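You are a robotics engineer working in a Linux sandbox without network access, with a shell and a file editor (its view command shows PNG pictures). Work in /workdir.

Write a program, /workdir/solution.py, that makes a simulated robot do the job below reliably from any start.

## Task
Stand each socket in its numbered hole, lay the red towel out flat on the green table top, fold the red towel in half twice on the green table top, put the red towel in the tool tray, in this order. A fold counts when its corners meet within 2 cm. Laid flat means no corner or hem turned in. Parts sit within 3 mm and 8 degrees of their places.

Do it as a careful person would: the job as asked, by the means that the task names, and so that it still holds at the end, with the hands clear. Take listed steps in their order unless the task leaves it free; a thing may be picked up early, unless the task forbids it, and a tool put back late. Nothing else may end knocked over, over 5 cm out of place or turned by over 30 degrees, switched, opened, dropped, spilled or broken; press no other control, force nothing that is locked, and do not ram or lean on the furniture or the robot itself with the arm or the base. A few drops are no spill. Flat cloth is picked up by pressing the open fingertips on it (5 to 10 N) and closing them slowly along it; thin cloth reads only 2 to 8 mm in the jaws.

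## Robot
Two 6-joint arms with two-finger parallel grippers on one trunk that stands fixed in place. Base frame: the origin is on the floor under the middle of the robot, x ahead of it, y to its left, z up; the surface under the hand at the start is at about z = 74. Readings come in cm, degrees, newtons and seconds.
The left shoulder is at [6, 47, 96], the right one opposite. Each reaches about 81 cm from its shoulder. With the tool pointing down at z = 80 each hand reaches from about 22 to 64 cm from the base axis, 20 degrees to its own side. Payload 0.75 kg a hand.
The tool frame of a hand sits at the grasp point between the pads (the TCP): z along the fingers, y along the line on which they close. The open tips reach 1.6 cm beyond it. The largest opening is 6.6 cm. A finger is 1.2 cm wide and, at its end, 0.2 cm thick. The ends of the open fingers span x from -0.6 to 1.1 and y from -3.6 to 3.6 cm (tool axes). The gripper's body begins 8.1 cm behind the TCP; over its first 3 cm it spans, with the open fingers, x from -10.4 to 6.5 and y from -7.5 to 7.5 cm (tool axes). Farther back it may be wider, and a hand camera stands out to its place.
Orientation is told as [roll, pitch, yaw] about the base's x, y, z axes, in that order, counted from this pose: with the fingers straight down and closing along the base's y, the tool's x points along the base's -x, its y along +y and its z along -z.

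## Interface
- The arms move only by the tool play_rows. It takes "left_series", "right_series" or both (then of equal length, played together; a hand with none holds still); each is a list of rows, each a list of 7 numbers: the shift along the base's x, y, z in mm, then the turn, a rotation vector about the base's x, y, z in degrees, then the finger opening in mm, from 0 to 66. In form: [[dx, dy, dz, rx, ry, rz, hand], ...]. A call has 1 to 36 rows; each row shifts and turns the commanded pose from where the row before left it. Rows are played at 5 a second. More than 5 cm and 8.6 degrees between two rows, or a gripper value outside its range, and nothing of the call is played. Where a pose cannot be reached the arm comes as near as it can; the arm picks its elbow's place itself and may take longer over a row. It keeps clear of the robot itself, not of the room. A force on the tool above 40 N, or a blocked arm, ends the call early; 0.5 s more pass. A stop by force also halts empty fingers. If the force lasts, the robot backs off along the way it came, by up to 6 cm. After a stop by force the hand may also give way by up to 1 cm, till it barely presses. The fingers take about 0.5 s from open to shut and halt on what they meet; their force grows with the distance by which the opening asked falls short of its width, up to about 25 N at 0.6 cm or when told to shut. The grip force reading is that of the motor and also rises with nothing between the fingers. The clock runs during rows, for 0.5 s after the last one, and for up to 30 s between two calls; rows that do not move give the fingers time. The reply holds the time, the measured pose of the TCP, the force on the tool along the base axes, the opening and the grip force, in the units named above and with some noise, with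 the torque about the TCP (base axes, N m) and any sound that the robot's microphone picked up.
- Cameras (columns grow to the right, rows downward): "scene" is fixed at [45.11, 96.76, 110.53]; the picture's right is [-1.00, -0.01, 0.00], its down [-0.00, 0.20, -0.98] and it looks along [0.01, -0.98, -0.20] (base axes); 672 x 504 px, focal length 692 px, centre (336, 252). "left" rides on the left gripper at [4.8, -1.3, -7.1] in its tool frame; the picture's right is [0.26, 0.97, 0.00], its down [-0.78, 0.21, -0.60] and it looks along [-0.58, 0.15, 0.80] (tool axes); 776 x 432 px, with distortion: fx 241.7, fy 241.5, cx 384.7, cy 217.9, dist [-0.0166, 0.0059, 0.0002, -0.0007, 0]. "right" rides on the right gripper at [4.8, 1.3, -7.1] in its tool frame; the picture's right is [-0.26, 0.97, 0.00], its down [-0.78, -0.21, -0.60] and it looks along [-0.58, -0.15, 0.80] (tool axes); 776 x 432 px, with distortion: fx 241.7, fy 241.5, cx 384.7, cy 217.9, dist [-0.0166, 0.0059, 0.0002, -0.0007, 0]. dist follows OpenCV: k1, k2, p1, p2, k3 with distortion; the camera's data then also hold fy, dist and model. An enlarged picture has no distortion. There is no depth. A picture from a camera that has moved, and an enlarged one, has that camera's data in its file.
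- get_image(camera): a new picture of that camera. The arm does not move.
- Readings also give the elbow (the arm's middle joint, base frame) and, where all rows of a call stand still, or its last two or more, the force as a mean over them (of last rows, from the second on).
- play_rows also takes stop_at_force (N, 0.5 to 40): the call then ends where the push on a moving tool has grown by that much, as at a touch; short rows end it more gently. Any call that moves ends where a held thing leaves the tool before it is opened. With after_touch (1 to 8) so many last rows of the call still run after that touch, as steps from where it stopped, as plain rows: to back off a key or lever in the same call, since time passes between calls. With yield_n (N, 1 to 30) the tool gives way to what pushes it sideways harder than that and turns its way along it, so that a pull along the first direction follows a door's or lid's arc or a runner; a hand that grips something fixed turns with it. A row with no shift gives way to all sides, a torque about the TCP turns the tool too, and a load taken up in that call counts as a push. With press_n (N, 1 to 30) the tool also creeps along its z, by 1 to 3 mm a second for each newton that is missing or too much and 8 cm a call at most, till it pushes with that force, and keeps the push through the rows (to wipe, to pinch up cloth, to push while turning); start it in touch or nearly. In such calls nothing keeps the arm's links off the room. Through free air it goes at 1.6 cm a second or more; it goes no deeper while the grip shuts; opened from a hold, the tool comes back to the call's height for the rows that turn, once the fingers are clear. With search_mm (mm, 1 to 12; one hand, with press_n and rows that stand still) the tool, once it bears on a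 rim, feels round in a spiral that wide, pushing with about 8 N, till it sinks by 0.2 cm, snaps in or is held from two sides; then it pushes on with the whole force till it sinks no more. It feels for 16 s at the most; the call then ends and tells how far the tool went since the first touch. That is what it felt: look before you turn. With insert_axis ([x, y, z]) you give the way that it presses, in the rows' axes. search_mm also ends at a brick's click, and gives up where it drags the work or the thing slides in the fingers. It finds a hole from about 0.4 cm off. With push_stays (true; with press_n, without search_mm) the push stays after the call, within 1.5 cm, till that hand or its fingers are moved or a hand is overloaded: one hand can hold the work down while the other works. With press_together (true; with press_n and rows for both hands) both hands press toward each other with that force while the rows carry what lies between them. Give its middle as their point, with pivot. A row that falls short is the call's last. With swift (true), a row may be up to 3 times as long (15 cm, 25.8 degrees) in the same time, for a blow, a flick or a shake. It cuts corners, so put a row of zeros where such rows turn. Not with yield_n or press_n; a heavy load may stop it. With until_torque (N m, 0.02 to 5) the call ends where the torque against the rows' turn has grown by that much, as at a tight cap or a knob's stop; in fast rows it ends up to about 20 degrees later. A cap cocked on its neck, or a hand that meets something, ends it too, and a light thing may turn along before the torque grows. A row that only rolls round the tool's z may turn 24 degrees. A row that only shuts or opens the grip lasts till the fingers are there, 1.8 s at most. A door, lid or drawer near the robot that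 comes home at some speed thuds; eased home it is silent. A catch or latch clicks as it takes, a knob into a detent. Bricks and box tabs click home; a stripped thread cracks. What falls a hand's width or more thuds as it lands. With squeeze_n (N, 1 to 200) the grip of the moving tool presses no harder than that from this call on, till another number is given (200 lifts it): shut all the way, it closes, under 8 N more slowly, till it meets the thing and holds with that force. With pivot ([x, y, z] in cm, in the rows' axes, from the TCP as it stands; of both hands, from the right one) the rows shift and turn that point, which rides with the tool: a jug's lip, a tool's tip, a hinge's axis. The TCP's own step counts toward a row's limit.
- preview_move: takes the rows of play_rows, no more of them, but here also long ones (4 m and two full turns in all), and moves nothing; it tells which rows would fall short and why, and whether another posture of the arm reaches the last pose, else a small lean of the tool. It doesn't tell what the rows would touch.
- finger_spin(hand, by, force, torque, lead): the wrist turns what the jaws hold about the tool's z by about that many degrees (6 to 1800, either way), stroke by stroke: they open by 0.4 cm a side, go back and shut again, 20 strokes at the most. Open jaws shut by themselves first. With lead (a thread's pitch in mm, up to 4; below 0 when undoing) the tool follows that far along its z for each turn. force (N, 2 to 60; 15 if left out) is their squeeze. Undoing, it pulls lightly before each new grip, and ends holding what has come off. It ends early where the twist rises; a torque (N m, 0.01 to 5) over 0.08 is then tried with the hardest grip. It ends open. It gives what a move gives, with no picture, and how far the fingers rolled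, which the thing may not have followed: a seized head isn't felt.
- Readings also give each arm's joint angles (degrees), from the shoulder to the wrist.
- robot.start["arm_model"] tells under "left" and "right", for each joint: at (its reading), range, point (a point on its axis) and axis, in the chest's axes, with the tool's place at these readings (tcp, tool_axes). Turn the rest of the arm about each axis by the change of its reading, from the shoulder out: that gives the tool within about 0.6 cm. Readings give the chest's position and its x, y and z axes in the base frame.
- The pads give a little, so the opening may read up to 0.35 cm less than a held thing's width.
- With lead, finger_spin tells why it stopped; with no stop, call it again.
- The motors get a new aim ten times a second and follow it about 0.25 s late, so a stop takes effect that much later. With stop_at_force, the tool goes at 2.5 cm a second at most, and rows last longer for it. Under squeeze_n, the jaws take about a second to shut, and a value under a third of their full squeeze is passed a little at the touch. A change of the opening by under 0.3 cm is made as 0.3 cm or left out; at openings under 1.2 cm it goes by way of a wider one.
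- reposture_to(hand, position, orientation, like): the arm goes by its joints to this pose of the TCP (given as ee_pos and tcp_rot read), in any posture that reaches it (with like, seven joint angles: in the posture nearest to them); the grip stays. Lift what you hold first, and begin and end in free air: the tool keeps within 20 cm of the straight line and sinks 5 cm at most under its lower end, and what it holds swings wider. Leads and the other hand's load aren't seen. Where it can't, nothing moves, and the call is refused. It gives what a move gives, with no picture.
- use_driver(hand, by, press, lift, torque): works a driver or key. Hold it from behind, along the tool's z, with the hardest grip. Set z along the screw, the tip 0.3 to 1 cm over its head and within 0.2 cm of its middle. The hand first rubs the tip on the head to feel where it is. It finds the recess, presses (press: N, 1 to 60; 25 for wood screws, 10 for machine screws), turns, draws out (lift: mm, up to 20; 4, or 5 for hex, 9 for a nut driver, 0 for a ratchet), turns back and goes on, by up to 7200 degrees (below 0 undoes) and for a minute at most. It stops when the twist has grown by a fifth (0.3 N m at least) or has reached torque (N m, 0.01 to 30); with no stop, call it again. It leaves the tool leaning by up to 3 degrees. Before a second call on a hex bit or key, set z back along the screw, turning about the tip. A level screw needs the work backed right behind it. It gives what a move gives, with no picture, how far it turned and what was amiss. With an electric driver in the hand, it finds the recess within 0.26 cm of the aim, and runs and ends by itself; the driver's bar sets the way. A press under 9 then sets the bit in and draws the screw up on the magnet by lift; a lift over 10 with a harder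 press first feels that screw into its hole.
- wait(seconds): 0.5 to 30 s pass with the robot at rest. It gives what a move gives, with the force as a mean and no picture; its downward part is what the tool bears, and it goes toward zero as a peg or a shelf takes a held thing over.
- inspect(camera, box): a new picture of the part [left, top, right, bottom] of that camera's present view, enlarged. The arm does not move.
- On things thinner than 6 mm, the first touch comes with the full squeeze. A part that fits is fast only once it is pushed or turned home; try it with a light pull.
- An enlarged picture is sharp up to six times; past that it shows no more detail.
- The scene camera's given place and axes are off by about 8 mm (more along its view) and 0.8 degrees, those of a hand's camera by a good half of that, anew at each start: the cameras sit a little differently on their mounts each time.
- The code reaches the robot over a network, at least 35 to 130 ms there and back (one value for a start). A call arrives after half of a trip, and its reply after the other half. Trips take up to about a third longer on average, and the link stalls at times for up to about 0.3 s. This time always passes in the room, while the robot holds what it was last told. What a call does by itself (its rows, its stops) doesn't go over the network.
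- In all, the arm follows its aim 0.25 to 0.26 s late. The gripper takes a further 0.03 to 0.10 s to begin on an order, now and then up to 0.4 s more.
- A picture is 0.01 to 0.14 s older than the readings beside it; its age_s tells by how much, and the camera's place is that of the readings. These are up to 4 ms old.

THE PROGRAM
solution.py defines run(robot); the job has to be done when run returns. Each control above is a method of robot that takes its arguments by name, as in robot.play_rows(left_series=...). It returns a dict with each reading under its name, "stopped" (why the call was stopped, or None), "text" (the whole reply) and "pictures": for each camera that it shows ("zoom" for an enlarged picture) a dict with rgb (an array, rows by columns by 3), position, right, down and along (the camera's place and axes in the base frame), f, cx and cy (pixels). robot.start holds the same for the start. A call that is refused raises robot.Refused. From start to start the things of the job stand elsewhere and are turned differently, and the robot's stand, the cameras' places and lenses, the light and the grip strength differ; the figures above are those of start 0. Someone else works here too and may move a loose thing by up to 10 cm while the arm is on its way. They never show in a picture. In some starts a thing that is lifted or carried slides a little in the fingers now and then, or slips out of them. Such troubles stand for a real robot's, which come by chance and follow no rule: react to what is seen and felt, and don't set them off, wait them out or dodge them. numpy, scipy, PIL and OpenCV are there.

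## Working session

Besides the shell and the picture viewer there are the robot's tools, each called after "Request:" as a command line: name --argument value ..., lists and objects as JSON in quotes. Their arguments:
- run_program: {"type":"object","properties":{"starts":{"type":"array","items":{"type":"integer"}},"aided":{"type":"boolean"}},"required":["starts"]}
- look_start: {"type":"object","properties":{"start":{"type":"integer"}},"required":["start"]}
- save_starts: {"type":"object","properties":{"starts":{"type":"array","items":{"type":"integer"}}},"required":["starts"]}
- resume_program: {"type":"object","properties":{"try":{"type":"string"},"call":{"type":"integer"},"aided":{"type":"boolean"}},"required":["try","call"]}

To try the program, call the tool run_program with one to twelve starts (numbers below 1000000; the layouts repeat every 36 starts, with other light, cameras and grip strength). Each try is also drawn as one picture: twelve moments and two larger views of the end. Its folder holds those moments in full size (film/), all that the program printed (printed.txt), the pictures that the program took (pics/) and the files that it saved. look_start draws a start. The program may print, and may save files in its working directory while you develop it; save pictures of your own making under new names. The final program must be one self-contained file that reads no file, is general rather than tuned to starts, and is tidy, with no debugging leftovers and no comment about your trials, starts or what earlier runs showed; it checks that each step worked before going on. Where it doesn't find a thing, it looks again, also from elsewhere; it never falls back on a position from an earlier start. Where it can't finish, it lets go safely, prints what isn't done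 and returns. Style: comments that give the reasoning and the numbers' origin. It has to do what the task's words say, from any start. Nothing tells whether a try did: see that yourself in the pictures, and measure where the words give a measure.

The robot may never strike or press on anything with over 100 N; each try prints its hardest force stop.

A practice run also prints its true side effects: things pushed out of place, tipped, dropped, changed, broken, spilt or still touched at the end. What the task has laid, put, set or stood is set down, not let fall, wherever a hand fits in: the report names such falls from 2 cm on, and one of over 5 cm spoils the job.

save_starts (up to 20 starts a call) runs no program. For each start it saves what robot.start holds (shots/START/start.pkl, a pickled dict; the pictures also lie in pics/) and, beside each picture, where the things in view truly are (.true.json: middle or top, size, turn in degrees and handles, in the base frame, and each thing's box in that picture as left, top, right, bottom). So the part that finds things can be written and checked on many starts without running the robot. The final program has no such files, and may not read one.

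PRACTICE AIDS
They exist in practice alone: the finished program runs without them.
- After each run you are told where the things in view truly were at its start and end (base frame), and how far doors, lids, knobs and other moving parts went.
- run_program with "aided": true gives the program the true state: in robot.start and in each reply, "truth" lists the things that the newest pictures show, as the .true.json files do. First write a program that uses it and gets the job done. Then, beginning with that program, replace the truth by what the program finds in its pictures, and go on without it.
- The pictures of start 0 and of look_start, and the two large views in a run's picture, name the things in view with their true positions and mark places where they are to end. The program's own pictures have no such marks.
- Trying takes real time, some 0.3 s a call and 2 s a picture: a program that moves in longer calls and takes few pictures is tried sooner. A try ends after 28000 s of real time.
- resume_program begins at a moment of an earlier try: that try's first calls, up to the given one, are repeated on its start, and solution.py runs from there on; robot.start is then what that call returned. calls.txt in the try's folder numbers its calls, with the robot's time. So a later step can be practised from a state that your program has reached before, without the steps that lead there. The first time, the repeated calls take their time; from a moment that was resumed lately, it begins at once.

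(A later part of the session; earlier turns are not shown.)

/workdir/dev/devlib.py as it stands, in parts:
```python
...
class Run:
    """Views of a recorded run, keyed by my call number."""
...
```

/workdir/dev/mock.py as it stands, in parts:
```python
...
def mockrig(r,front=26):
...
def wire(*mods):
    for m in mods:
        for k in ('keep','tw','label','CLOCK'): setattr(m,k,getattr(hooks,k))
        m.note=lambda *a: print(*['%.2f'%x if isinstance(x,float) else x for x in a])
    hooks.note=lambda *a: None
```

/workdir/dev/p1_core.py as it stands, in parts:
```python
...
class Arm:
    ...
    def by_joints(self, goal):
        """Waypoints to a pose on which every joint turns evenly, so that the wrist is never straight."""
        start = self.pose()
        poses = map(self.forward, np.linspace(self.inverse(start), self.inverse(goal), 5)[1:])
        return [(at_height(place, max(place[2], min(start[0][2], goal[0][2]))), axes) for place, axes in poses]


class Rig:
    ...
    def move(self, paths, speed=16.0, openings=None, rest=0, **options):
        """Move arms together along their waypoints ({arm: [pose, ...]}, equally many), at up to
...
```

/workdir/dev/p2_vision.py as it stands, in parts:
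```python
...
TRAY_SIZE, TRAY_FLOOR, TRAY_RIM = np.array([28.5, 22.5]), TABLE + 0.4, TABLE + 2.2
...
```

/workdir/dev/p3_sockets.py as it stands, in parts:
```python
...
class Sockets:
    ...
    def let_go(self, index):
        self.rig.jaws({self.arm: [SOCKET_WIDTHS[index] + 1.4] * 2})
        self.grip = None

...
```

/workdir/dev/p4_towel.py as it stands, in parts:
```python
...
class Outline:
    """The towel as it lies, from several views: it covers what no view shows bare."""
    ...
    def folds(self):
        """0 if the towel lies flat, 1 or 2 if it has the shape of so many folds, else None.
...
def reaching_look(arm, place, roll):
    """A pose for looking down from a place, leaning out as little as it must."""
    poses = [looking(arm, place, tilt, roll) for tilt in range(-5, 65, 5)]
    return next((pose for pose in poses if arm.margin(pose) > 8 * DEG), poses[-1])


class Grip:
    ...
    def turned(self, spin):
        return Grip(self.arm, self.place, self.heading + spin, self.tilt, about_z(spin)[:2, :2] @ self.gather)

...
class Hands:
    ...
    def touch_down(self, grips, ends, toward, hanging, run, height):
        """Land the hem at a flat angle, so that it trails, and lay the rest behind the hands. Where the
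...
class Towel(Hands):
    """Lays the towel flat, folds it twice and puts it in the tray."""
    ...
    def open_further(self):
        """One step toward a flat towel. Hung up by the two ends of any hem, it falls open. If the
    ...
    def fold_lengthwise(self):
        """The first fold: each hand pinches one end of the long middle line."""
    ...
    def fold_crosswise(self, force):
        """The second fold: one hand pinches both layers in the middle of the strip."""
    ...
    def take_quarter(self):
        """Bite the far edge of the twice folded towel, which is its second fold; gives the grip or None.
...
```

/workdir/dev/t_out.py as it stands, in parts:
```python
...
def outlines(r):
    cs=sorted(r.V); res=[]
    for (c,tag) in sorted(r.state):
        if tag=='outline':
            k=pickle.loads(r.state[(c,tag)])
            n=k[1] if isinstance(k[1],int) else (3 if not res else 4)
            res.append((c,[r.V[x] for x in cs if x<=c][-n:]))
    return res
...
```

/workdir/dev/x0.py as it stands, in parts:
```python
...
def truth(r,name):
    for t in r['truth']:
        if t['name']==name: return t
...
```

```bash
cd /workdir/dev; cat devlib.py; cat > x6.py <<'E'
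from mock import *
import time
wire(p4_towel)
rng=np.random.default_rng(0)
for name in sys.argv[1:]:
    r=Run(name); rig=mockrig(r,31 if name.endswith('start0') or name.endswith('31') else 26)
    for a in rig.arms: a.squeeze=25
    t=Towel(rig,[(np.array([40,-47,1.57]),TRAY_SIZE,78.5)])
    def home(): rig.move({arm: arm.by_joints(reaching_look(arm, (38, arm.side * 15, 105), arm.side * -30)) for arm in rig.arms})
    home(); t.look=home; t.stretch=lambda g: 27.0; t.halves=lambda g: np.array([16.5,16.5])
    Outline.has_moved=lambda s,v: False
    for c,v in outlines(r):
        hooks.TRUTH.update(r.truth[c]); t0=time.time(); t.outline=o=Outline(v); f=o.folds(); print('--',name,c,int(o.area),f,o.depths,o.widths,'%.1f'%o.dent); rig.n=0
        if f is None: t.open_further()
        elif f==0: t.fold_lengthwise()
        elif f==1: t.fold_crosswise(8.0)
        else:
            g=t.take_quarter()
            if g:
                g = g.turned(-np.pi / 2); L = 16.5
                t.touch_down([g], [np.array([44.0, -20.0])], np.array([0, -1]), L, L + 7, 1.5); t.let_go([g])
        home(); print('cpu %.1f sim %.0f'%(time.time()-t0,rig.n))
E
ls ../runs | grep 018; python3 x6.py 018_start8 018_start33 2>&1 | cut -c1-200 | tail -120
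```

```text
import pickle, numpy as np, cv2, json, glob, os
def loadpic(f):
    d=json.load(open(f[:-4]+'.json')); d={k:(np.array(v,float) if isinstance(v,list) else v) for k,v in d.items()}
    d['rgb']=cv2.imread(f)[:,:,::-1].copy(); return d
def start(s): return pickle.load(open(f'/workdir/shots/{s}/start.pkl','rb'))
class Fake:
    def __init__(s,st): s.start=st
def true(s):
    th={}
    for c in ('scene','right','left'):
        for t in json.load(open(f'/workdir/shots/{s%36}/pics/000_{c}.true.json'))['things']: th[t['name']]=t
    return th
class Run:
    """Views of a recorded run, keyed by my call number."""
    def __init__(s,name,core=None):
        import p1_core as C
        d='/workdir/runs/'+name; s.d=d
        s.log=pickle.load(open(d+'/log.pkl','rb')); s.state={k:v for k,v in pickle.load(open(d+'/state.pkl','rb')).items()}
        st=s.log[0][2]
        if 'arm_model' not in st or len(st.get('pictures',{}))<3: st=pickle.loads([v for k,v in s.state.items() if k[1]=='start'][0])
        s.rig=C.Rig(Fake(st)); s.V={}; s.truth={}; s.pose={}; T={t['name']:t for t in st.get('truth',[])}
        fs=sorted((f for f in glob.glob(d+'/pics/*.png') if '/000_' not in f),key=lambda f:int(os.path.basename(f).split('_')[0]))
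        n=sum(1 for x in s.log[1:] if x[0] in('get_image','inspect')); fs=fs[len(fs)-n:]; s.files={}
        for c,(n,a,r) in enumerate(s.log):
            if c==0: continue
            T=dict(T); T.update({t['name']:t for t in r.get('truth',[])}); s.truth[c]=T
            if n in('get_image','inspect'):
                f=fs[len(s.files)]; s.files[c]=f
                if a['camera']!='scene': s.V[c]=C.View(loadpic(f),getattr(s.rig,a['camera']))
            elif 'left_ee_pos' in r:
                for arm in s.rig.arms: arm.take(r)
        s.errors()
    def get(s,tag,upto=1e9):
        k=[k for k in s.state if k[1]==tag and k[0]<=upto]
        return pickle.loads(s.state[max(k)]) if k else None
    def errors(s,upto=1e9):
        e=s.get('errors',upto)
        if e is not None:
            for a,x in zip(s.rig.arms,e): a.errors=x
018_start0
018_start1
018_start11
018_start14
018_start16
018_start2
018_start20
018_start26
018_start29
018_start33
018_start5
018_start8
CHOSEN 3.78 [ 27.9 -19.4] 0.34 2 [27.9 18.8] -0.12 1 best 3.78
pinch ('left', -133, 0, 0.25, 0.25, 25) ('right', 134, 0, 0.25, 0.25, 25) 6.00 [(0.25, 25)] [(0.25, 25)]
spread False 0 -133 134
eased 27.00 38.19 0.25 0.25
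cpu 0.5 sim 38
-- 018_start8 119 1018 None [25.7 26.1] [39.3 39. ] 1.2
CHOSEN 4.04 [ 30.9 -16.6] 0.09 2 [33.1 22.2] -0.10 1 best 4.04
pinch ('left', 43, 0, 0.25, 0.25, 25) ('right', 131, 0, 0.25, 0.25, 25) 6.00 [(0.25, 25)] [(0.25, 25)]
spread False 3 47 135
eased 27.00 38.15 0.25 0.25
cpu 0.6 sim 38
-- 018_start8 144 1146 0 [29.6 28.8] [39.6 39.1] 0.8
FOLD1 True
pinch ('left', -89, 0, 0.25, 0.25, 25) ('right', 90, 0, 0.25, 0.25, 25) 7.00 [(0.25, 25)] [(0.25, 25)]
cpu 0.5 sim 30
-- 018_start8 163 572 1 [14.8 14.5] [39.2 39.2] 0.7
FOLD2 8.00 True
pinch ('right', 0, 0, 0.25, 0.25, 25) 8.00 [(0.25, 25)]
HALVES [16.5 16.5] [ 19.9  19.7 -19.2 -19.6]
cpu 0.5 sim 32
-- 018_start8 184 327 None [22.1 20.7] [18.1 14.1] 3.4
pinch ('left', -50, 30, 0.25, 0.25, 25) 6.00 [(0.25, 25)]
DRAG left [48.6 -6.5] [51.1  8.5] None
cpu 0.5 sim 25
-- 018_start8 205 276 None [15.  13.5] [21.4 19.1] 4.6
CHOSEN -2.10 [ 38.9 -22.3] 0.49 None [35.7 -0.4] 1.22 None best -2.10
pinch ('left', -88, 30, 0.25, 0.25, 25) ('right', 146, 30, 0.25, 0.25, 25) 6.00 [(0.25, 25)] [(0.25, 25)]
spread False 0 -88 146
eased 27.00 34.80 0.25 0.25
cpu 0.6 sim 40
-- 018_start33 24 333 None [17.8 21.2] [17.9 22.8] 4.6
pinch ('right', -6, 25, 0.25, 0.25, 25) 6.00 [(0.25, 25)]
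DRAG right [ 61.2 -13.2] [44.6  2.8] 3
cpu 0.5 sim 27
-- 018_start33 46 415 None [22.2 25.9] [17.8 21.9] 3.7
CHOSEN -0.24 [52.1 -8.8] 0.03 2 [53.8 12.6] 1.62 None best -0.24
pinch ('left', -72, 30, 0.25, 0.25, 25) ('right', 42, 30, 0.25, 0.25, 25) 6.00 [(0.25, 25)] [(0.25, 25)]
spread True -1 -74 40
eased 27.00 35.89 0.25 0.25
cpu 0.5 sim 35
-- 018_start33 76 724 None [20.  30.3] [35.7 29.9] 3.7
CHOSEN 1.67 [ 30.5 -15. ] 0.30 2 [56.1  0.8] 0.57 None best 2.07
pinch ('left', -39, 35, 0.25, 0.25, 25) ('right', 9, 30, 0.25, 0.25, 25) 6.00 [(0.25, 25)] [(0.25, 25)]
spread False 85 45 94
eased 27.00 34.23 0.25 0.25
cpu 0.5 sim 38
-- 018_start33 91 735 None [19.6 30.5] [35.7 30.3] 3.3
CHOSEN -0.20 [57.9 -4.5] 1.23 3 [48.6 20. ] 1.42 None best 1.54
pinch ('left', -36, 20, 0.25, 0.25, 25) ('right', 83, 20, 0.25, 0.25, 25) 6.00 [(0.25, 25)] [(0.25, 25)]
spread True -19 -55 63
eased 27.00 35.75 0.25 0.25
cpu 0.5 sim 35
-- 018_start33 106 734 None [19.7 30.4] [35.5 30.3] 3.1
pinch ('left', -32, 0, 0.25, 0.25, 25) 6.00 [(0.25, 25)]
DRAG left [45.7 15.9] [47.4 20.7] None
cpu 0.5 sim 23
-- 018_start33 121 737 None [20.4 30.2] [35.6 30.1] 3.6
pinch ('left', -33, 0, 0.25, 0.25, 25) 6.00 [(0.25, 25)]
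DRAG left [45.7 15.8] [47.5 20.6] None
cpu 0.5 sim 23
-- 018_start33 136 737 None [19.9 30.5] [35.8 30.1] 3.2
CHOSEN -0.33 [57.9 -5.1] 1.32 3 [48.4 20. ] 1.55 None best 1.47
pinch ('left', -34, 20, 0.25, 0.25, 25) ('right', 78, 20, 0.25, 0.25, 25) 6.00 [(0.25, 25)] [(0.25, 25)]
spread True -20 -54 58
eased 27.00 36.34 0.25 0.25
cpu 0.5 sim 35
-- 018_start33 151 735 None [20.2 30.2] [35.7 30.2] 3.5
pinch ('left', -33, 0, 0.25, 0.25, 25) 6.00 [(0.25, 25)]
DRAG left [45.8 15.9] [47.9 21.4] None
cpu 0.5 sim 23
-- 018_start33 166 734 None [20.2 30.1] [35.5 30.1] 3.4
pinch ('left', -31, 0, 0.25, 0.25, 25) 6.00 [(0.25, 25)]
DRAG left [45.7 15.8] [47.4 20.7] None
cpu 0.5 sim 23
-- 018_start33 181 736 None [20.6 30.2] [35.5 30.2] 3.8
CHOSEN -0.34 [57.9 -4.5] 1.43 3 [48.2 20. ] 1.52 None best 1.14
pinch ('left', -33, 20, 0.25, 0.25, 25) ('right', 85, 20, 0.25, 0.25, 25) 6.00 [(0.25, 25)] [(0.25, 25)]
spread True -20 -53 65
eased 27.00 35.69 0.25 0.25
cpu 0.5 sim 35
-- 018_start33 196 734 None [19.9 30.3] [35.6 30.3] 3.3
pinch ('left', -36, 0, 0.25, 0.25, 25) 6.00 [(0.25, 25)]
DRAG left [45.7 16.1] [48.  21.5] None
cpu 0.5 sim 23
-- 018_start33 211 734 None [19.9 30.4] [35.4 30.2] 3.2
CHOSEN -0.53 [57.9 -4.4] 1.36 3 [48.2 19.9] 1.71 None best 1.00
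pinch ('left', -32, 20, 0.25, 0.25, 25) ('right', 85, 20, 0.25, 0.25, 25) 6.00 [(0.25, 25)] [(0.25, 25)]
spread True -19 -52 65
eased 27.00 35.86 0.25 0.25
cpu 0.5 sim 35
-- 018_start33 226 735 None [20.3 30.2] [35.8 30. ] 3.6
CHOSEN -0.46 [57.9 -4.3] 1.38 3 [48.4 20. ] 1.56 None best 1.22
pinch ('left', -32, 20, 0.25, 0.25, 25) ('right', 85, 25, 0.25, 0.25, 25) 6.00 [(0.25, 25)] [(0.25, 25)]
spread True -19 -52 66
eased 27.00 35.80 0.25 0.25
cpu 0.5 sim 36
-- 018_start33 241 735 None [20.2 30.2] [35.8 30.1] 3.5
pinch ('left', -33, 0, 0.25, 0.25, 25) 6.00 [(0.25, 25)]
DRAG left [45.7 15.9] [47.4 20.7] None
cpu 0.5 sim 23
-- 018_start33 256 736 None [20.3 30.2] [35.3 30.2] 3.5
pinch ('left', -31, 0, 0.25, 0.25, 25) 6.00 [(0.25, 25)]
DRAG left [45.7 16.1] [47.4 20.8] None
cpu 0.5 sim 23
-- 018_start33 271 736 None [19.9 30.4] [35.4 30.3] 3.2
CHOSEN -0.31 [57.9 -4.4] 1.36 3 [48.6 20. ] 1.45 None best 1.10
pinch ('left', -34, 20, 0.25, 0.25, 25) ('right', 84, 20, 0.25, 0.25, 25) 6.00 [(0.25, 25)] [(0.25, 25)]
spread True -19 -54 64
eased 27.00 35.78 0.25 0.25
cpu 0.5 sim 35
-- 018_start33 286 735 None [19.8 30.3] [35.7 30.4] 3.5
CHOSEN -0.35 [57.9 -4.5] 1.39 3 [48.5 20.1] 1.41 None best 1.24
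pinch ('left', -33, 20, 0.25, 0.25, 25) ('right', 86, 20, 0.25, 0.25, 25) 6.00 [(0.25, 25)] [(0.25, 25)]
spread True -18 -52 67
eased 27.00 35.66 0.25 0.25
cpu 0.5 sim 35
-- 018_start33 301 737 None [20.2 30.3] [35.3 30.3] 3.3
pinch ('left', -32, 0, 0.25, 0.25, 25) 6.00 [(0.25, 25)]
DRAG left [45.4 16. ] [47.2 20.8] None
cpu 0.5 sim 23
```

```bash
cd /workdir/dev; ./build.sh p1_core.py p2_vision.py p3_sockets.py p4_towel.py hooks.py e15.py
```

```text
2012 lines
```

Request:
run_program --starts '[36,37,39,40,42,43,45,46,48,49,51,53]' --aided true

```text
start 36: the program ran to its end; ended at 465 s after 303 calls; force stops 0; side effects: none; picture: runs/020_start36/film.png
truly, at the start (base frame, cm): socket block middle [77.5, -44.6, 75.3], turned 77.0 degrees; thirteen millimetre socket middle [54.6, -42.2, 76.3], turned -2.0 degrees; seventeen millimetre socket middle [38.7, -52.1, 76.3], turned -2.0 degrees; nineteen millimetre socket middle [46.9, -46.9, 76.3], turned -2.0 degrees; twenty-two millimetre socket middle [54.2, -52.6, 76.3], turned -2.0 degrees; twenty-seven millimetre socket middle [39.6, -41.6, 76.3], turned -2.0 degrees; red towel middle [54.6, -22.7, 75.8], its own corners [[49.1, -19.0, 74.1], [43.8, -29.2, 75.4], [61.3, -28.1, 74.1], [65.0, -9.6, 74.1]], 32% lying open; green table top top [65.0, 7.7, 74.0], turned 90.0 degrees; tray top [47.4, -46.9, 74.4], turned -2.0 degrees; tool tray middle [47.4, -46.9, 75.1], turned -2.0 degrees
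truly, at the end (base frame, cm): socket block middle [77.5, -44.6, 75.3], turned 77.0 degrees; thirteen millimetre socket middle [54.6, -42.2, 76.3], turned -2.0 degrees; seventeen millimetre socket middle [38.7, -52.1, 76.3], turned -2.0 degrees; nineteen millimetre socket middle [46.9, -46.9, 76.3], turned -2.0 degrees; twenty-two millimetre socket middle [54.2, -52.6, 76.3], turned -2.0 degrees; twenty-seven millimetre socket middle [39.6, -41.6, 76.3], turned -2.0 degrees; red towel middle [42.5, -0.9, 74.3], its own corners [[36.6, -20.2, 74.3], [36.3, -20.4, 74.1], [35.4, 19.0, 74.7], [35.1, 16.5, 74.2]], 51% lying open; green table top top [65.0, 7.7, 74.0], turned 90.0 degrees; tray top [47.4, -46.9, 74.4], turned -2.0 degrees; tool tray middle [47.4, -46.9, 75.1], turned -2.0 degrees
calls 303 t 465.4 wall 1732

start 37: the program ran to its end; ended at 484 s after 304 calls; force stops 0; side effects: none; picture: runs/020_start37/film.png
truly, at the start (base frame, cm): socket block middle [65.6, -42.7, 75.3], turned -29.0 degrees; thirteen millimetre socket middle [44.3, -53.4, 76.3], turned -86.0 degrees; seventeen millimetre socket middle [32.9, -38.6, 76.3], turned -86.0 degrees; nineteen millimetre socket middle [38.8, -46.2, 76.3], turned -86.0 degrees; twenty-two millimetre socket middle [33.8, -54.0, 76.3], turned -86.0 degrees; twenty-seven millimetre socket middle [43.4, -38.4, 76.3], turned -86.0 degrees; red towel middle [47.9, -16.1, 75.8], its own corners [[44.8, -13.4, 74.1], [38.8, -23.4, 77.6], [44.0, -22.3, 75.7], [63.0, -10.2, 74.1]], 29% lying open; green table top top [60.0, 7.7, 74.0], turned 90.0 degrees; tray top [38.9, -46.7, 74.4], turned -86.0 degrees; tool tray middle [38.9, -46.7, 75.1], turned -86.0 degrees
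truly, at the end (base frame, cm): socket block middle [65.6, -42.7, 75.3], turned -29.0 degrees; thirteen millimetre socket middle [44.3, -53.4, 76.3], turned -86.0 degrees; seventeen millimetre socket middle [32.9, -38.6, 76.3], turned -86.0 degrees; nineteen millimetre socket middle [38.8, -46.2, 76.3], turned -86.0 degrees; twenty-two millimetre socket middle [33.8, -54.0, 76.3], turned -86.0 degrees; twenty-seven millimetre socket middle [43.4, -38.4, 76.3], turned -86.0 degrees; red towel middle [41.4, 2.9, 74.7], its own corners [[53.3, -1.6, 74.1], [50.4, -4.5, 74.2], [46.0, -8.7, 74.1], [48.3, -3.2, 74.8]], 30% lying open; green table top top [60.0, 7.7, 74.0], turned 90.0 degrees; tray top [38.9, -46.7, 74.4], turned -86.0 degrees
calls 304 t 483.7 wall 1923

start 39: the program ran to its end; ended at 487 s after 287 calls; force stops 0; side effects: none; picture: runs/020_start39/film.png
truly, at the start (base frame, cm): socket block middle [72.7, -42.4, 75.3], turned 158.0 degrees; thirteen millimetre socket middle [44.3, -54.1, 76.3], turned -91.0 degrees; seventeen millimetre socket middle [34.1, -38.4, 76.3], turned -91.0 degrees; nineteen millimetre socket middle [39.5, -46.5, 76.3], turned -91.0 degrees; twenty-two millimetre socket middle [33.8, -53.9, 76.3], turned -91.0 degrees; twenty-seven millimetre socket middle [44.6, -39.1, 76.3], turned -91.0 degrees; red towel middle [46.3, -16.9, 75.9], its own corners [[43.7, -12.4, 74.1], [35.2, -22.7, 77.5], [46.1, -32.2, 74.1], [60.1, -9.3, 74.1]], 34% lying open; green table top top [60.0, 7.7, 74.0], turned 90.0 degrees; tray top [39.5, -47.0, 74.4], turned -91.0 degrees; tool tray middle [39.5, -47.0, 75.1], turned -91.0 degrees
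truly, at the end (base frame, cm): socket block middle [72.7, -42.4, 75.3], turned 158.0 degrees; thirteen millimetre socket middle [44.3, -54.1, 76.3], turned -91.0 degrees; seventeen millimetre socket middle [34.1, -38.4, 76.3], turned -91.0 degrees; nineteen millimetre socket middle [39.5, -46.5, 76.3], turned -91.0 degrees; twenty-two millimetre socket middle [33.8, -53.9, 76.3], turned -91.0 degrees; twenty-seven millimetre socket middle [44.6, -39.1, 76.3], turned -91.0 degrees; red towel middle [55.9, -3.1, 74.9], its own corners [[60.2, -12.9, 74.1], [67.1, 9.5, 74.2], [54.2, 8.6, 74.7], [43.1, -17.6, 74.3]], 45% lying open; green table top top [60.0, 7.7, 74.0], turned 90.0 degrees; tray top [39.5, -47.0, 74.4], turned -91.0 degrees; tool tray middle [39.5, -47.0, 75.1], turned -91.0 degrees
calls 287 t 487.2 wall 1933

start 40: the program ran to its end; ended at 491 s after 296 calls; force stops 0; side effects: none; picture: runs/020_start40/film.png
truly, at the start (base frame, cm): socket block middle [73.0, -40.4, 75.3], turned -86.0 degrees; thirteen millimetre socket middle [44.8, -53.2, 76.3], turned -89.0 degrees; seventeen millimetre socket middle [34.0, -37.9, 76.3], turned -89.0 degrees; nineteen millimetre socket middle [39.6, -45.8, 76.3], turned -89.0 degrees; twenty-two millimetre socket middle [34.3, -53.4, 76.3], turned -89.0 degrees; twenty-seven millimetre socket middle [44.5, -38.2, 76.3], turned -89.0 degrees; red towel middle [50.0, -18.5, 75.8], its own corners [[46.1, -19.2, 74.1], [46.7, -30.9, 77.6], [51.9, -28.3, 74.7], [57.9, -5.7, 74.1]], 28% lying open; green table top top [60.0, 7.7, 74.0], turned 90.0 degrees; tray top [39.6, -46.3, 74.4], turned -89.0 degrees; tool tray middle [39.6, -46.3, 75.1], turned -89.0 degrees
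truly, at the end (base frame, cm): socket block middle [73.0, -40.4, 75.3], turned -86.0 degrees; thirteen millimetre socket middle [44.8, -53.2, 76.3], turned -89.0 degrees; seventeen millimetre socket middle [34.0, -37.9, 76.3], turned -89.0 degrees; nineteen millimetre socket middle [39.6, -45.8, 76.3], turned -89.0 degrees; twenty-two millimetre socket middle [34.3, -53.4, 76.3], turned -89.0 degrees; twenty-seven millimetre socket middle [44.5, -38.2, 76.3], turned -89.0 degrees; red towel middle [42.9, 0.9, 74.2], its own corners [[57.2, 20.6, 74.4], [28.0, 18.9, 74.7], [28.3, -19.2, 74.3], [51.0, -13.5, 74.1]], 96% lying open; green table top top [60.0, 7.7, 74.0], turned 90.0 degrees; tray top [39.6, -46.3, 74.4], turned -89.0 degrees; tool tray middle [39.6, -46.3, 75.1], turned -89.0 degrees
calls 296 t 491.1 wall 1731

start 42: the program ran to its end; ended at 503 s after 299 calls; force stops 0; side effects: none; picture: runs/020_start42/film.png
truly, at the start (base frame, cm): socket block middle [74.9, -44.3, 75.3], turned -121.0 degrees; thirteen millimetre socket middle [43.3, -55.2, 76.3], turned -89.0 degrees; seventeen millimetre socket middle [32.6, -39.9, 76.3], turned -89.0 degrees; nineteen millimetre socket middle [38.2, -47.8, 76.3], turned -89.0 degrees; twenty-two millimetre socket middle [32.8, -55.4, 76.3], turned -89.0 degrees; twenty-seven millimetre socket middle [43.1, -40.2, 76.3], turned -89.0 degrees; red towel middle [42.1, -18.2, 75.8], its own corners [[38.1, -17.3, 74.1], [37.5, -29.8, 77.6], [47.8, -28.0, 74.1], [47.9, -4.2, 74.1]], 28% lying open; green table top top [60.0, 7.7, 74.0], turned 90.0 degrees; tray top [38.2, -48.3, 74.4], turned -89.0 degrees; tool tray middle [38.2, -48.3, 75.1], turned -89.0 degrees
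truly, at the end (base frame, cm): socket block middle [74.9, -44.3, 75.3], turned -121.0 degrees; thirteen millimetre socket middle [43.3, -55.2, 76.3], turned -89.0 degrees; seventeen millimetre socket middle [32.6, -39.9, 76.3], turned -89.0 degrees; nineteen millimetre socket middle [38.2, -47.8, 76.3], turned -89.0 degrees; twenty-two millimetre socket middle [32.8, -55.4, 76.3], turned -89.0 degrees; twenty-seven millimetre socket middle [43.1, -40.2, 76.3], turned -89.0 degrees; red towel middle [52.0, -0.5, 74.8], its own corners [[54.7, -20.2, 75.6], [51.4, -18.3, 74.5], [45.0, 14.0, 74.1], [44.9, 16.3, 74.1]], 35% lying open; green table top top [60.0, 7.7, 74.0], turned 90.0 degrees; tray top [38.2, -48.3, 74.4], turned -89.0 degrees
calls 299 t 502.5 wall 2104

start 43: the program ran to its end; ended at 486 s after 285 calls; force stops 0; side effects: none; picture: runs/020_start43/film.png
truly, at the start (base frame, cm): socket block middle [70.8, -50.0, 75.3], turned -9.0 degrees; thirteen millimetre socket middle [44.4, -54.2, 76.3], turned -88.0 degrees; seventeen millimetre socket middle [33.4, -39.0, 76.3], turned -88.0 degrees; nineteen millimetre socket middle [39.1, -46.8, 76.3], turned -88.0 degrees; twenty-two millimetre socket middle [33.9, -54.5, 76.3], turned -88.0 degrees; twenty-seven millimetre socket middle [43.9, -39.2, 76.3], turned -88.0 degrees; red towel middle [52.0, -18.2, 75.7], its own corners [[48.9, -14.5, 74.1], [42.7, -25.5, 77.6], [48.4, -27.0, 74.1], [63.8, -10.9, 74.1]], 28% lying open; green table top top [60.0, 7.7, 74.0], turned 90.0 degrees; tray top [39.2, -47.3, 74.4], turned -88.0 degrees; tool tray middle [39.2, -47.3, 75.1], turned -88.0 degrees
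truly, at the end (base frame, cm): socket block middle [70.8, -50.0, 75.3], turned -9.0 degrees; thirteen millimetre socket middle [44.4, -54.2, 76.3], turned -88.0 degrees; seventeen millimetre socket middle [33.4, -39.0, 76.3], turned -88.0 degrees; nineteen millimetre socket middle [39.1, -46.8, 76.3], turned -88.0 degrees; twenty-two millimetre socket middle [33.9, -54.5, 76.3], turned -88.0 degrees; twenty-seven millimetre socket middle [43.9, -39.2, 76.3], turned -88.0 degrees; red towel middle [35.3, 0.0, 74.5], its own corners [[29.6, -19.8, 74.1], [33.6, -15.0, 74.1], [29.2, 20.3, 74.1], [28.3, 16.7, 74.3]], 47% lying open; green table top top [60.0, 7.7, 74.0], turned 90.0 degrees; tray top [39.2, -47.3, 74.4], turned -88.0 degrees
calls 285 t 485.5 wall 2023

start 45: the program ran to its end; ended at 502 s after 285 calls; force stops 0; side effects: none; picture: runs/020_start45/film.png
truly, at the start (base frame, cm): socket block middle [66.2, -45.8, 75.3], turned 101.0 degrees; thirteen millimetre socket middle [46.7, -55.4, 76.3], turned -89.0 degrees; seventeen millimetre socket middle [36.0, -40.1, 76.3], turned -89.0 degrees; nineteen millimetre socket middle [41.6, -48.0, 76.3], turned -89.0 degrees; twenty-two millimetre socket middle [36.2, -55.6, 76.3], turned -89.0 degrees; twenty-seven millimetre socket middle [46.5, -40.4, 76.3], turned -89.0 degrees; red towel middle [43.6, -18.0, 75.7], its own corners [[38.8, -16.4, 74.1], [37.6, -28.6, 76.8], [48.3, -28.0, 74.1], [48.2, -4.9, 74.1]], 29% lying open; green table top top [60.0, 7.7, 74.0], turned 90.0 degrees; tray top [41.6, -48.5, 74.4], turned -89.0 degrees; tool tray middle [41.6, -48.5, 75.1], turned -89.0 degrees
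truly, at the end (base frame, cm): socket block middle [66.2, -45.8, 75.3], turned 101.0 degrees; thirteen millimetre socket middle [46.7, -55.4, 76.3], turned -89.0 degrees; seventeen millimetre socket middle [36.0, -40.1, 76.3], turned -89.0 degrees; nineteen millimetre socket middle [41.6, -48.0, 76.3], turned -89.0 degrees; twenty-two millimetre socket middle [36.2, -55.6, 76.3], turned -89.0 degrees; twenty-seven millimetre socket middle [46.5, -40.4, 76.3], turned -89.0 degrees; red towel middle [46.5, -1.6, 74.2], its own corners [[30.9, 17.4, 74.1], [24.7, -10.9, 75.4], [57.9, -18.7, 74.1], [66.4, 6.4, 76.5]], 96% lying open; green table top top [60.0, 7.7, 74.0], turned 90.0 degrees; tray top [41.6, -48.5, 74.4], turned -89.0 degrees
calls 285 t 501.8 wall 2128

start 46: the program ran to its end; ended at 492 s after 293 calls; force stops 0; side effects: none; picture: runs/020_start46/film.png
truly, at the start (base frame, cm): socket block middle [60.7, -48.3, 75.3], turned 83.0 degrees; thirteen millimetre socket middle [45.2, -54.5, 76.3], turned -86.0 degrees; seventeen millimetre socket middle [33.5, -39.8, 76.3], turned -86.0 degrees; nineteen millimetre socket middle [39.6, -47.4, 76.3], turned -86.0 degrees; twenty-two millimetre socket middle [34.7, -55.2, 76.3], turned -86.0 degrees; twenty-seven millimetre socket middle [44.1, -39.5, 76.3], turned -86.0 degrees; red towel middle [49.5, -15.2, 75.6], its own corners [[45.2, -15.3, 74.1], [44.5, -27.1, 77.7], [51.0, -25.3, 74.1], [59.6, -4.9, 74.1]], 29% lying open; green table top top [60.0, 7.7, 74.0], turned 90.0 degrees; tray top [39.7, -47.9, 74.4], turned -86.0 degrees; tool tray middle [39.7, -47.9, 75.1], turned -86.0 degrees
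truly, at the end (base frame, cm): socket block middle [60.7, -48.3, 75.3], turned 83.0 degrees; thirteen millimetre socket middle [45.2, -54.5, 76.3], turned -86.0 degrees; seventeen millimetre socket middle [33.5, -39.8, 76.3], turned -86.0 degrees; nineteen millimetre socket middle [39.6, -47.4, 76.3], turned -86.0 degrees; twenty-two millimetre socket middle [34.7, -55.2, 76.3], turned -86.0 degrees; twenty-seven millimetre socket middle [44.1, -39.5, 76.3], turned -86.0 degrees; red towel middle [51.1, 0.3, 74.3], its own corners [[43.7, -19.8, 74.4], [43.2, -17.8, 74.1], [47.6, 20.7, 75.2], [45.1, 18.0, 75.3]], 50% lying open; green table top top [60.0, 7.7, 74.0], turned 90.0 degrees; tray top [39.7, -47.9, 74.4], turned -86.0 degrees
calls 293 t 492.2 wall 2036

start 48: the program ran to its end; ended at 472 s after 277 calls; force stops 0; side effects: none; picture: runs/020_start48/film.png
truly, at the start (base frame, cm): socket block middle [71.5, -37.3, 75.3], turned -97.0 degrees; thirteen millimetre socket middle [48.5, -54.5, 76.3], turned -94.0 degrees; seventeen millimetre socket middle [39.0, -38.4, 76.3], turned -94.0 degrees; nineteen millimetre socket middle [44.0, -46.7, 76.3], turned -94.0 degrees; twenty-two millimetre socket middle [38.0, -53.9, 76.3], turned -94.0 degrees; twenty-seven millimetre socket middle [49.4, -39.6, 76.3], turned -94.0 degrees; red towel middle [45.3, -16.0, 75.8], its own corners [[42.0, -15.8, 74.1], [40.5, -27.1, 77.6], [47.6, -26.2, 74.1], [54.5, -3.7, 74.1]], 29% lying open; green table top top [60.0, 7.7, 74.0], turned 90.0 degrees; tray top [43.9, -47.2, 74.4], turned -94.0 degrees; tool tray middle [43.9, -47.2, 75.1], turned -94.0 degrees
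truly, at the end (base frame, cm): socket block middle [71.5, -37.3, 75.3], turned -97.0 degrees; thirteen millimetre socket middle [48.5, -54.5, 76.3], turned -94.0 degrees; seventeen millimetre socket middle [39.0, -38.4, 76.3], turned -94.0 degrees; nineteen millimetre socket middle [44.0, -46.7, 76.3], turned -94.0 degrees; twenty-two millimetre socket middle [38.0, -53.9, 76.3], turned -94.0 degrees; twenty-seven millimetre socket middle [49.4, -39.6, 76.3], turned -94.0 degrees; red towel middle [42.9, 1.6, 74.2], its own corners [[57.5, 21.5, 74.1], [27.9, 20.9, 74.4], [28.5, -18.6, 74.1], [52.7, -11.0, 74.2]], 99% lying open; green table top top [60.0, 7.7, 74.0], turned 90.0 degrees; tray top [43.9, -47.2, 74.4], turned -94.0 degrees
calls 277 t 472.0 wall 1728

start 49: the program ran to its end; ended at 477 s after 299 calls; force stops 0; side effects: none; picture: runs/020_start49/film.png
truly, at the start (base frame, cm): socket block middle [76.6, -41.0, 75.3], turned 9.0 degrees; thirteen millimetre socket middle [44.3, -53.6, 76.3], turned -88.0 degrees; seventeen millimetre socket middle [33.3, -38.5, 76.3], turned -88.0 degrees; nineteen millimetre socket middle [39.0, -46.3, 76.3], turned -88.0 degrees; twenty-two millimetre socket middle [33.8, -54.0, 76.3], turned -88.0 degrees; twenty-seven millimetre socket middle [43.8, -38.6, 76.3], turned -88.0 degrees; red towel middle [46.5, -21.3, 75.4], its own corners [[40.6, -19.1, 74.1], [40.0, -32.1, 77.6], [51.5, -35.0, 74.1], [58.9, -11.7, 74.1]], 38% lying open; green table top top [60.0, 7.7, 74.0], turned 90.0 degrees; tray top [39.0, -46.8, 74.4], turned -88.0 degrees; tool tray middle [39.0, -46.8, 75.1], turned -88.0 degrees
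truly, at the end (base frame, cm): socket block middle [76.6, -41.0, 75.3], turned 9.0 degrees; thirteen millimetre socket middle [44.3, -53.6, 76.3], turned -88.0 degrees; seventeen millimetre socket middle [33.3, -38.5, 76.3], turned -88.0 degrees; nineteen millimetre socket middle [39.0, -46.3, 76.3], turned -88.0 degrees; twenty-two millimetre socket middle [33.8, -54.0, 76.3], turned -88.0 degrees; twenty-seven millimetre socket middle [43.8, -38.6, 76.3], turned -88.0 degrees; red towel middle [44.5, -2.8, 74.2], its own corners [[66.0, 9.6, 74.4], [61.5, -19.3, 74.1], [23.3, -15.2, 73.8], [27.7, 13.5, 74.9]], 97% lying open; green table top top [60.0, 7.7, 74.0], turned 90.0 degrees; tray top [39.0, -46.8, 74.4], turned -88.0 degrees; tool tray middle [39.0, -46.8, 75.1], turned -88.0 degrees
calls 299 t 476.5 wall 1836

start 51: the program ran to its end; ended at 513 s after 297 calls; force stops 0; side effects: none; picture: runs/020_start51/film.png
truly, at the start (base frame, cm): socket block middle [72.1, -38.0, 75.3], turned 86.0 degrees; thirteen millimetre socket middle [46.1, -53.9, 76.3], turned -92.0 degrees; seventeen millimetre socket middle [36.3, -38.0, 76.3], turned -92.0 degrees; nineteen millimetre socket middle [41.5, -46.2, 76.3], turned -92.0 degrees; twenty-two millimetre socket middle [35.6, -53.5, 76.3], turned -92.0 degrees; twenty-seven millimetre socket middle [46.8, -38.9, 76.3], turned -92.0 degrees; red towel middle [52.6, -19.6, 75.8], its own corners [[48.7, -20.4, 74.1], [46.7, -29.8, 77.6], [50.0, -29.6, 74.1], [65.7, -13.4, 74.1]], 30% lying open; green table top top [60.0, 7.7, 74.0], turned 90.0 degrees; tray top [41.4, -46.7, 74.4], turned -92.0 degrees; tool tray middle [41.4, -46.7, 75.1], turned -92.0 degrees
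truly, at the end (base frame, cm): socket block middle [72.1, -38.0, 75.3], turned 86.0 degrees; thirteen millimetre socket middle [46.1, -53.9, 76.3], turned -92.0 degrees; seventeen millimetre socket middle [36.3, -38.0, 76.3], turned -92.0 degrees; nineteen millimetre socket middle [41.5, -46.2, 76.3], turned -92.0 degrees; twenty-two millimetre socket middle [35.6, -53.5, 76.3], turned -92.0 degrees; twenty-seven millimetre socket middle [46.8, -38.9, 76.3], turned -92.0 degrees; red towel middle [45.1, -2.4, 74.2], its own corners [[61.5, 15.4, 74.1], [66.6, -12.6, 74.2], [28.8, -20.1, 75.0], [23.6, 8.1, 74.8]], 98% lying open; green table top top [60.0, 7.7, 74.0], turned 90.0 degrees; tray top [41.4, -46.7, 74.4], turned -92.0 degrees
calls 297 t 512.5 wall 2105

start 53: the program ran to its end; ended at 490 s after 299 calls; force stops 0; side effects: none; picture: runs/020_start53/film.png
truly, at the start (base frame, cm): socket block middle [77.7, -43.9, 75.3], turned 27.0 degrees; thirteen millimetre socket middle [45.5, -55.3, 76.3], turned -90.0 degrees; seventeen millimetre socket middle [35.0, -39.8, 76.3], turned -90.0 degrees; nineteen millimetre socket middle [40.5, -47.8, 76.3], turned -90.0 degrees; twenty-two millimetre socket middle [35.0, -55.3, 76.3], turned -90.0 degrees; twenty-seven millimetre socket middle [45.5, -40.3, 76.3], turned -90.0 degrees; red towel middle [50.3, -14.3, 75.7], its own corners [[45.7, -14.0, 74.1], [46.1, -26.3, 77.6], [56.5, -22.7, 74.1], [57.2, -2.6, 74.1]], 29% lying open; green table top top [60.0, 7.7, 74.0], turned 90.0 degrees; tray top [40.5, -48.3, 74.4], turned -90.0 degrees; tool tray middle [40.5, -48.3, 75.1], turned -90.0 degrees
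truly, at the end (base frame, cm): socket block middle [77.7, -43.9, 75.3], turned 27.0 degrees; thirteen millimetre socket middle [45.5, -55.3, 76.3], turned -90.0 degrees; seventeen millimetre socket middle [35.0, -39.8, 76.3], turned -90.0 degrees; nineteen millimetre socket middle [40.5, -47.8, 76.3], turned -90.0 degrees; twenty-two millimetre socket middle [35.0, -55.3, 76.3], turned -90.0 degrees; twenty-seven millimetre socket middle [45.5, -40.3, 76.3], turned -90.0 degrees; red towel middle [42.5, -0.4, 74.2], its own corners [[57.7, 17.9, 74.4], [28.6, 19.3, 74.5], [26.7, -19.2, 75.2], [55.6, -20.3, 74.1]], 98% lying open; green table top top [60.0, 7.7, 74.0], turned 90.0 degrees; tray top [40.5, -48.3, 74.4], turned -90.0 degrees
calls 299 t 489.8 wall 1952
```

```bash
cd /workdir/dev; cat > t_seq.py <<'E'
import sys,re,glob,os
for a in sys.argv[1:]:
  for p in sorted(glob.glob('/workdir/runs/'+a), key=lambda p:int(p.split('start')[1])):
    out=[]
    for l in open(p+'/notes.txt'):
        t=l.split('] ',1)[-1].strip(); c=re.match(r'\[c(\d+)',l)
        if t.startswith('MODE'): out.append('M'+t[5:8])
        elif t.startswith('OUTLINE'): out.append('a'+t.split()[2]+('' if t.endswith('None') else '/f'+t[-1])+'|')
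        elif t.startswith('CHOSEN'):
            m=re.findall(r'\] -?[\d.]+ (\w+)',t); out.append('c%s:'%c.group(1)+''.join(x[0] for x in m))
        elif t.startswith('spread'): out.append('out' if 'True' in t else 'in')
        elif t.startswith('pinch ('):
            v=[float(x) for x in re.findall(r', ([\d.]+), [\d.]+\)',t.split('[')[0])]
            if min(v)<0.1: out.append('MISS')
        elif 'left the tool' in t: out.append('SLIP')
        elif t.startswith('STOPPED'): out.append('STOP')
        elif t.startswith('KEY') and (not out or out[-1]!='key'): out.append('key')
        elif t.startswith('eased'): out.append('s'+t.split()[2][:2])
        elif t.startswith('FLAT'): out.append('FLAT@'+re.search(r' t(\d+)',l).group(1))
        elif t.startswith('DRAG'): out.append('c%s:DRAG'%c.group(1)+t.split()[-1][0])
        elif t.startswith(('FOLD','STOW','TRAIL','HOVER','REOPEN','RELAY')): out.append(t[:22])
        elif t.startswith('HALVES'): out.append(re.sub(r'\s+',' ',t))
        elif t.startswith('MEET'): out.append(re.sub(r'\s+',' ',t.split(' z ')[0]))
        elif 'Traceback' in t: out.append('CRASH')
    print(os.path.basename(p),' '.join(out))
E
python3 t_seq.py '020_*'
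```

```text
020_start36 a371| c32:DRAGN a531| c45:23 out s28 a758| c72:N0 in s23 a633| c97:30 in s40 a1126| c129:12 MISS a1119/f0| FLAT@238 FOLD1 True SLIP a578/f1| MEET fold1 a [0.4 0.1] [-0.2 -1.6] b [ 1.7 -38. ] [ 1.1 -39.7] max 39.72 FOLD2 11.00 True HALVES [23. 18.7] [ 17.99 16.5 -17.53 -17.62] a570/f1| MEET fold2 a [0.4 0.1] [-0.3 -1.7] b [ 1.6 -37.7] [ 0.9 -39.5] max 39.51 FOLD2 8.00 True HALVES [23. 19.] [ 18.01 16.12 -17.7 -17.71] a572/f1| MEET fold2 a [0.4 0.1] [-0.2 -1.9] b [ 1.3 -37.5] [ 0.7 -39.5] max 39.51 FOLD2 8.00 True HALVES [23. 18.6] [ 18.44 16.35 -17.15 -17.16] a573/f1| MEET fold2 a [0.4 0. ] [-0.3 -2.3] b [ 1.2 -37. ] [ 0.5 -39.3] max 39.31 FOLD2 8.00 True HALVES [23. 18.8] [ 18.36 16.07 -17.43 -17.44] a571/f1| MEET fold2 a [0.4 0. ] [-0.3 -2.3] b [ 1.3 -37.4] [ 0.6 -39.7] max 39.71 FOLD2 11.00 True SLIP HALVES [17.4 19.2] [ 17.94 15.45 -17.77 -17.86] a575/f1| MEET fold2 a [0.4 0.2] [-0.3 -2.5] b [ 1.4 -36.5] [ 0.7 -39.2] max 39.21 FOLD2 8.00 True HALVES [23. 19.] [ 17.97 15.48 -17.34 -17.53] a571/f1| MEET fold2 a [0.4 0.1] [-0.2 -2.5] b [ 1.6 -36.1] [ 1. -38.7] max 38.71 FOLD2 11.00 True HALVES [23. 18.9] [ 18.03 15.44 -17.09 -17.18] a574/f1| MEET fold2 a [0.3 0.2] [-0.3 -2.5] b [ 1.5 -36.7] [ 0.9 -39.4] max 39.41
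020_start37 a319| c32:DRAGN a376| c52:DRAGN a417| c65:23 out s31 a940| c95:30 in s41 a1111| c123:12 out s41 a1153/f0| FLAT@243 FOLD1 True a575/f1| MEET fold1 a [-0.1 0. ] [-0.5 -0.5] b [ 0. -39.] [ -0.4 -39.5] max 39.50 FOLD2 8.00 True HALVES [23. 17.] [ 18.47 17.76 -16.84 -16.84] a561/f1| MEET fold2 a [-0.1 0.1] [-0.5 -0.7] b [ 0.1 -38.1] [ -0.3 -38.9] max 38.90 FOLD2 8.00 True HALVES [16.8 17. ] [ 17.12 15.81 -16.09 -16.69] a283| MEET fold2 a [ 4.5 -3. ] [ 2.5 -1.7] b [ 2.4 -2.7] [ 0.4 -1.4] max 6.59 REOPEN 2.00 c221:DRAGN a314| c241:DRAGN a319| TRAIL left a326| a320| c291:DRAGN a338|
020_start39 a370| c31:DRAGN a468| c44:23 out SLIP s38 TRAIL left a401| c76:13 MISS a469| c96:N3 in s38 a800| c125:N2 out s30 a886| c153:23 in s30 STOP a446| c180:23 in s30 STOP a405| c207:32 in s29 STOP a329| c234:32 in s23 a697| c259:32 in s30 STOP key a525|
020_start40 a306| MISS a394| a369| c56:DRAGN a716| c69:N3 in s44 a637| c100:23 out s31 a981| c128:12 in s43 a1064| c157:N0 out s40 a1127| c184:21 in s41 a1138| c212:21 in s41 a1135| c240:21 in s40 a1156| c268:21 in s41 a1131|
020_start42 a306| c32:DRAGN a588| c45:23 out s32 a781| c74:30 in s38 a1115| c103:12 out s40 a1158/f0| FLAT@216 FOLD1 True a587/f1| MEET fold1 a [-0.5 -0.1] [-0.7 -0.6] b [ -0.5 -39.1] [ -0.7 -39.6] max 39.72 FOLD2 8.00 True HALVES [16.9 17.1] [ 17.14 16.63 -16.87 -16.97] a286| MEET fold2 a [3.5 0. ] [ 0.7 -0.9] b [2.8 1.2] [0. 0.3] max 3.51 REOPEN 3.50 c174:NN out s23 a334| c207:DRAGN a440| c227:DRAGN a441| c240:0N out s33 a451| c269:0N out s44 a402|
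020_start43 a308| c31:DRAGN a313| c44:23 out s35 a464| c82:DRAGN a611| c95:23 out s29 a966| c122:3N in s35 a1077| c150:12 out s39 a1144/f0| FLAT@298 FOLD1 True a574| MEET fold1 a [ 1.4 -1.8] [-1.5 -2.2] b [ 2.3 -39.1] [ -0.6 -39.5] max 41.31 REOPEN 2.00 c200:NN out s39 a559| c228:NN out s42 a493| c257:02 in s41 a535|
020_start45 a313| c24:23 out s24 a802| c53:N0 in s27 STOP a348| c80:20 out s53 a504| c117:10 in s27 a450| c146:10 in s28 key a292| c172:20 out s38 a330| c202:10 in s25 a789| c229:N1 in s37 a982| c257:01 in s29 a1108|
020_start46 a325| c31:DRAGN a351| c44:2N MISS a378| c64:NN in s32 a464| c97:12 out s37 a762| c128:23 in s30 STOP a432| c156:N2 in s30 a642| c185:12 out s38 a1085| c216:03 in s40 a1119/f0| FLAT@408 FOLD1 True a576| MEET fold1 a [-0.1 -1.4] [-1.3 -2.3] b [ -0.6 -38. ] [ -1.8 -38.9] max 40.34 REOPEN 2.00 c265:NN out s40 a595|
020_start48 a319| c32:DRAGN a593| c45:23 out s29 a1049| c72:12 in s40 a1115| c101:01 in s33 a1077| c131:12 in s40 a1113| c160:01 in s32 STOP a366| c189:20 in s30 a725| c217:N2 in s32 a850| c246:21 in s40 a1145|
020_start49 a417| c31:DRAGN a674| c52:DRAGN a713| c65:12 out s40 a1141/f0| FLAT@148 FOLD1 True a582/f1| MEET fold1 a [-0.2 -0.2] [-0.3 -0.7] b [ -0.3 -39. ] [ -0.4 -39.5] max 39.70 FOLD2 8.00 True HALVES [23. 17.4] [ 17.18 16.39 -15.91 -16.2 ] a549| MEET fold2 a [-0.2 -0.2] [-0.3 -0.8] b [ -0.9 -37.5] [ -1. -38.1] max 38.32 REOPEN 3.50 c134:02 MISS a557/f1| c154:NN out s43 a614| c183:12 in s41 a709| c220:DRAGN a731| c233:32 in s29 a1085| c267:DRAGN a1126| c280:03 key MISS key a1122|
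020_start51 a321| c34:DRAGN a349| c47:13 out s45 a491| c81:02 in s43 a605| c117:32 out s29 a885| c144:03 in s40 a1123/f0| FLAT@299 FOLD1 True a578/f1| MEET fold1 a [-0.1 0.5] [-1.7 0.9] b [ 0.8 39.2] [-0.8 39.6] max 40.11 FOLD2 8.00 True HALVES [23. 18.] [ 17.97 17.47 -16.73 -17.76] a551| MEET fold2 a [0. 0.5] [-1.8 1.1] b [ 0.6 38.8] [-1.2 39.4] max 39.92 REOPEN 3.50 c214:NN out s40 a575/f1| c241:21 in s41 a665| c268:10 out s32 a1143|
020_start53 a321| MISS a381| a381| c55:DRAGN a420| c68:23 out s30 a1026| c97:10 in s30 key a432| c125:23 out s40 a473| c158:12 in s31 a573| c187:12 in s30 STOP a485| c215:1N in s31 a827| c243:23 out s28 a1114| c270:12 in s40 a1140/f0|
```

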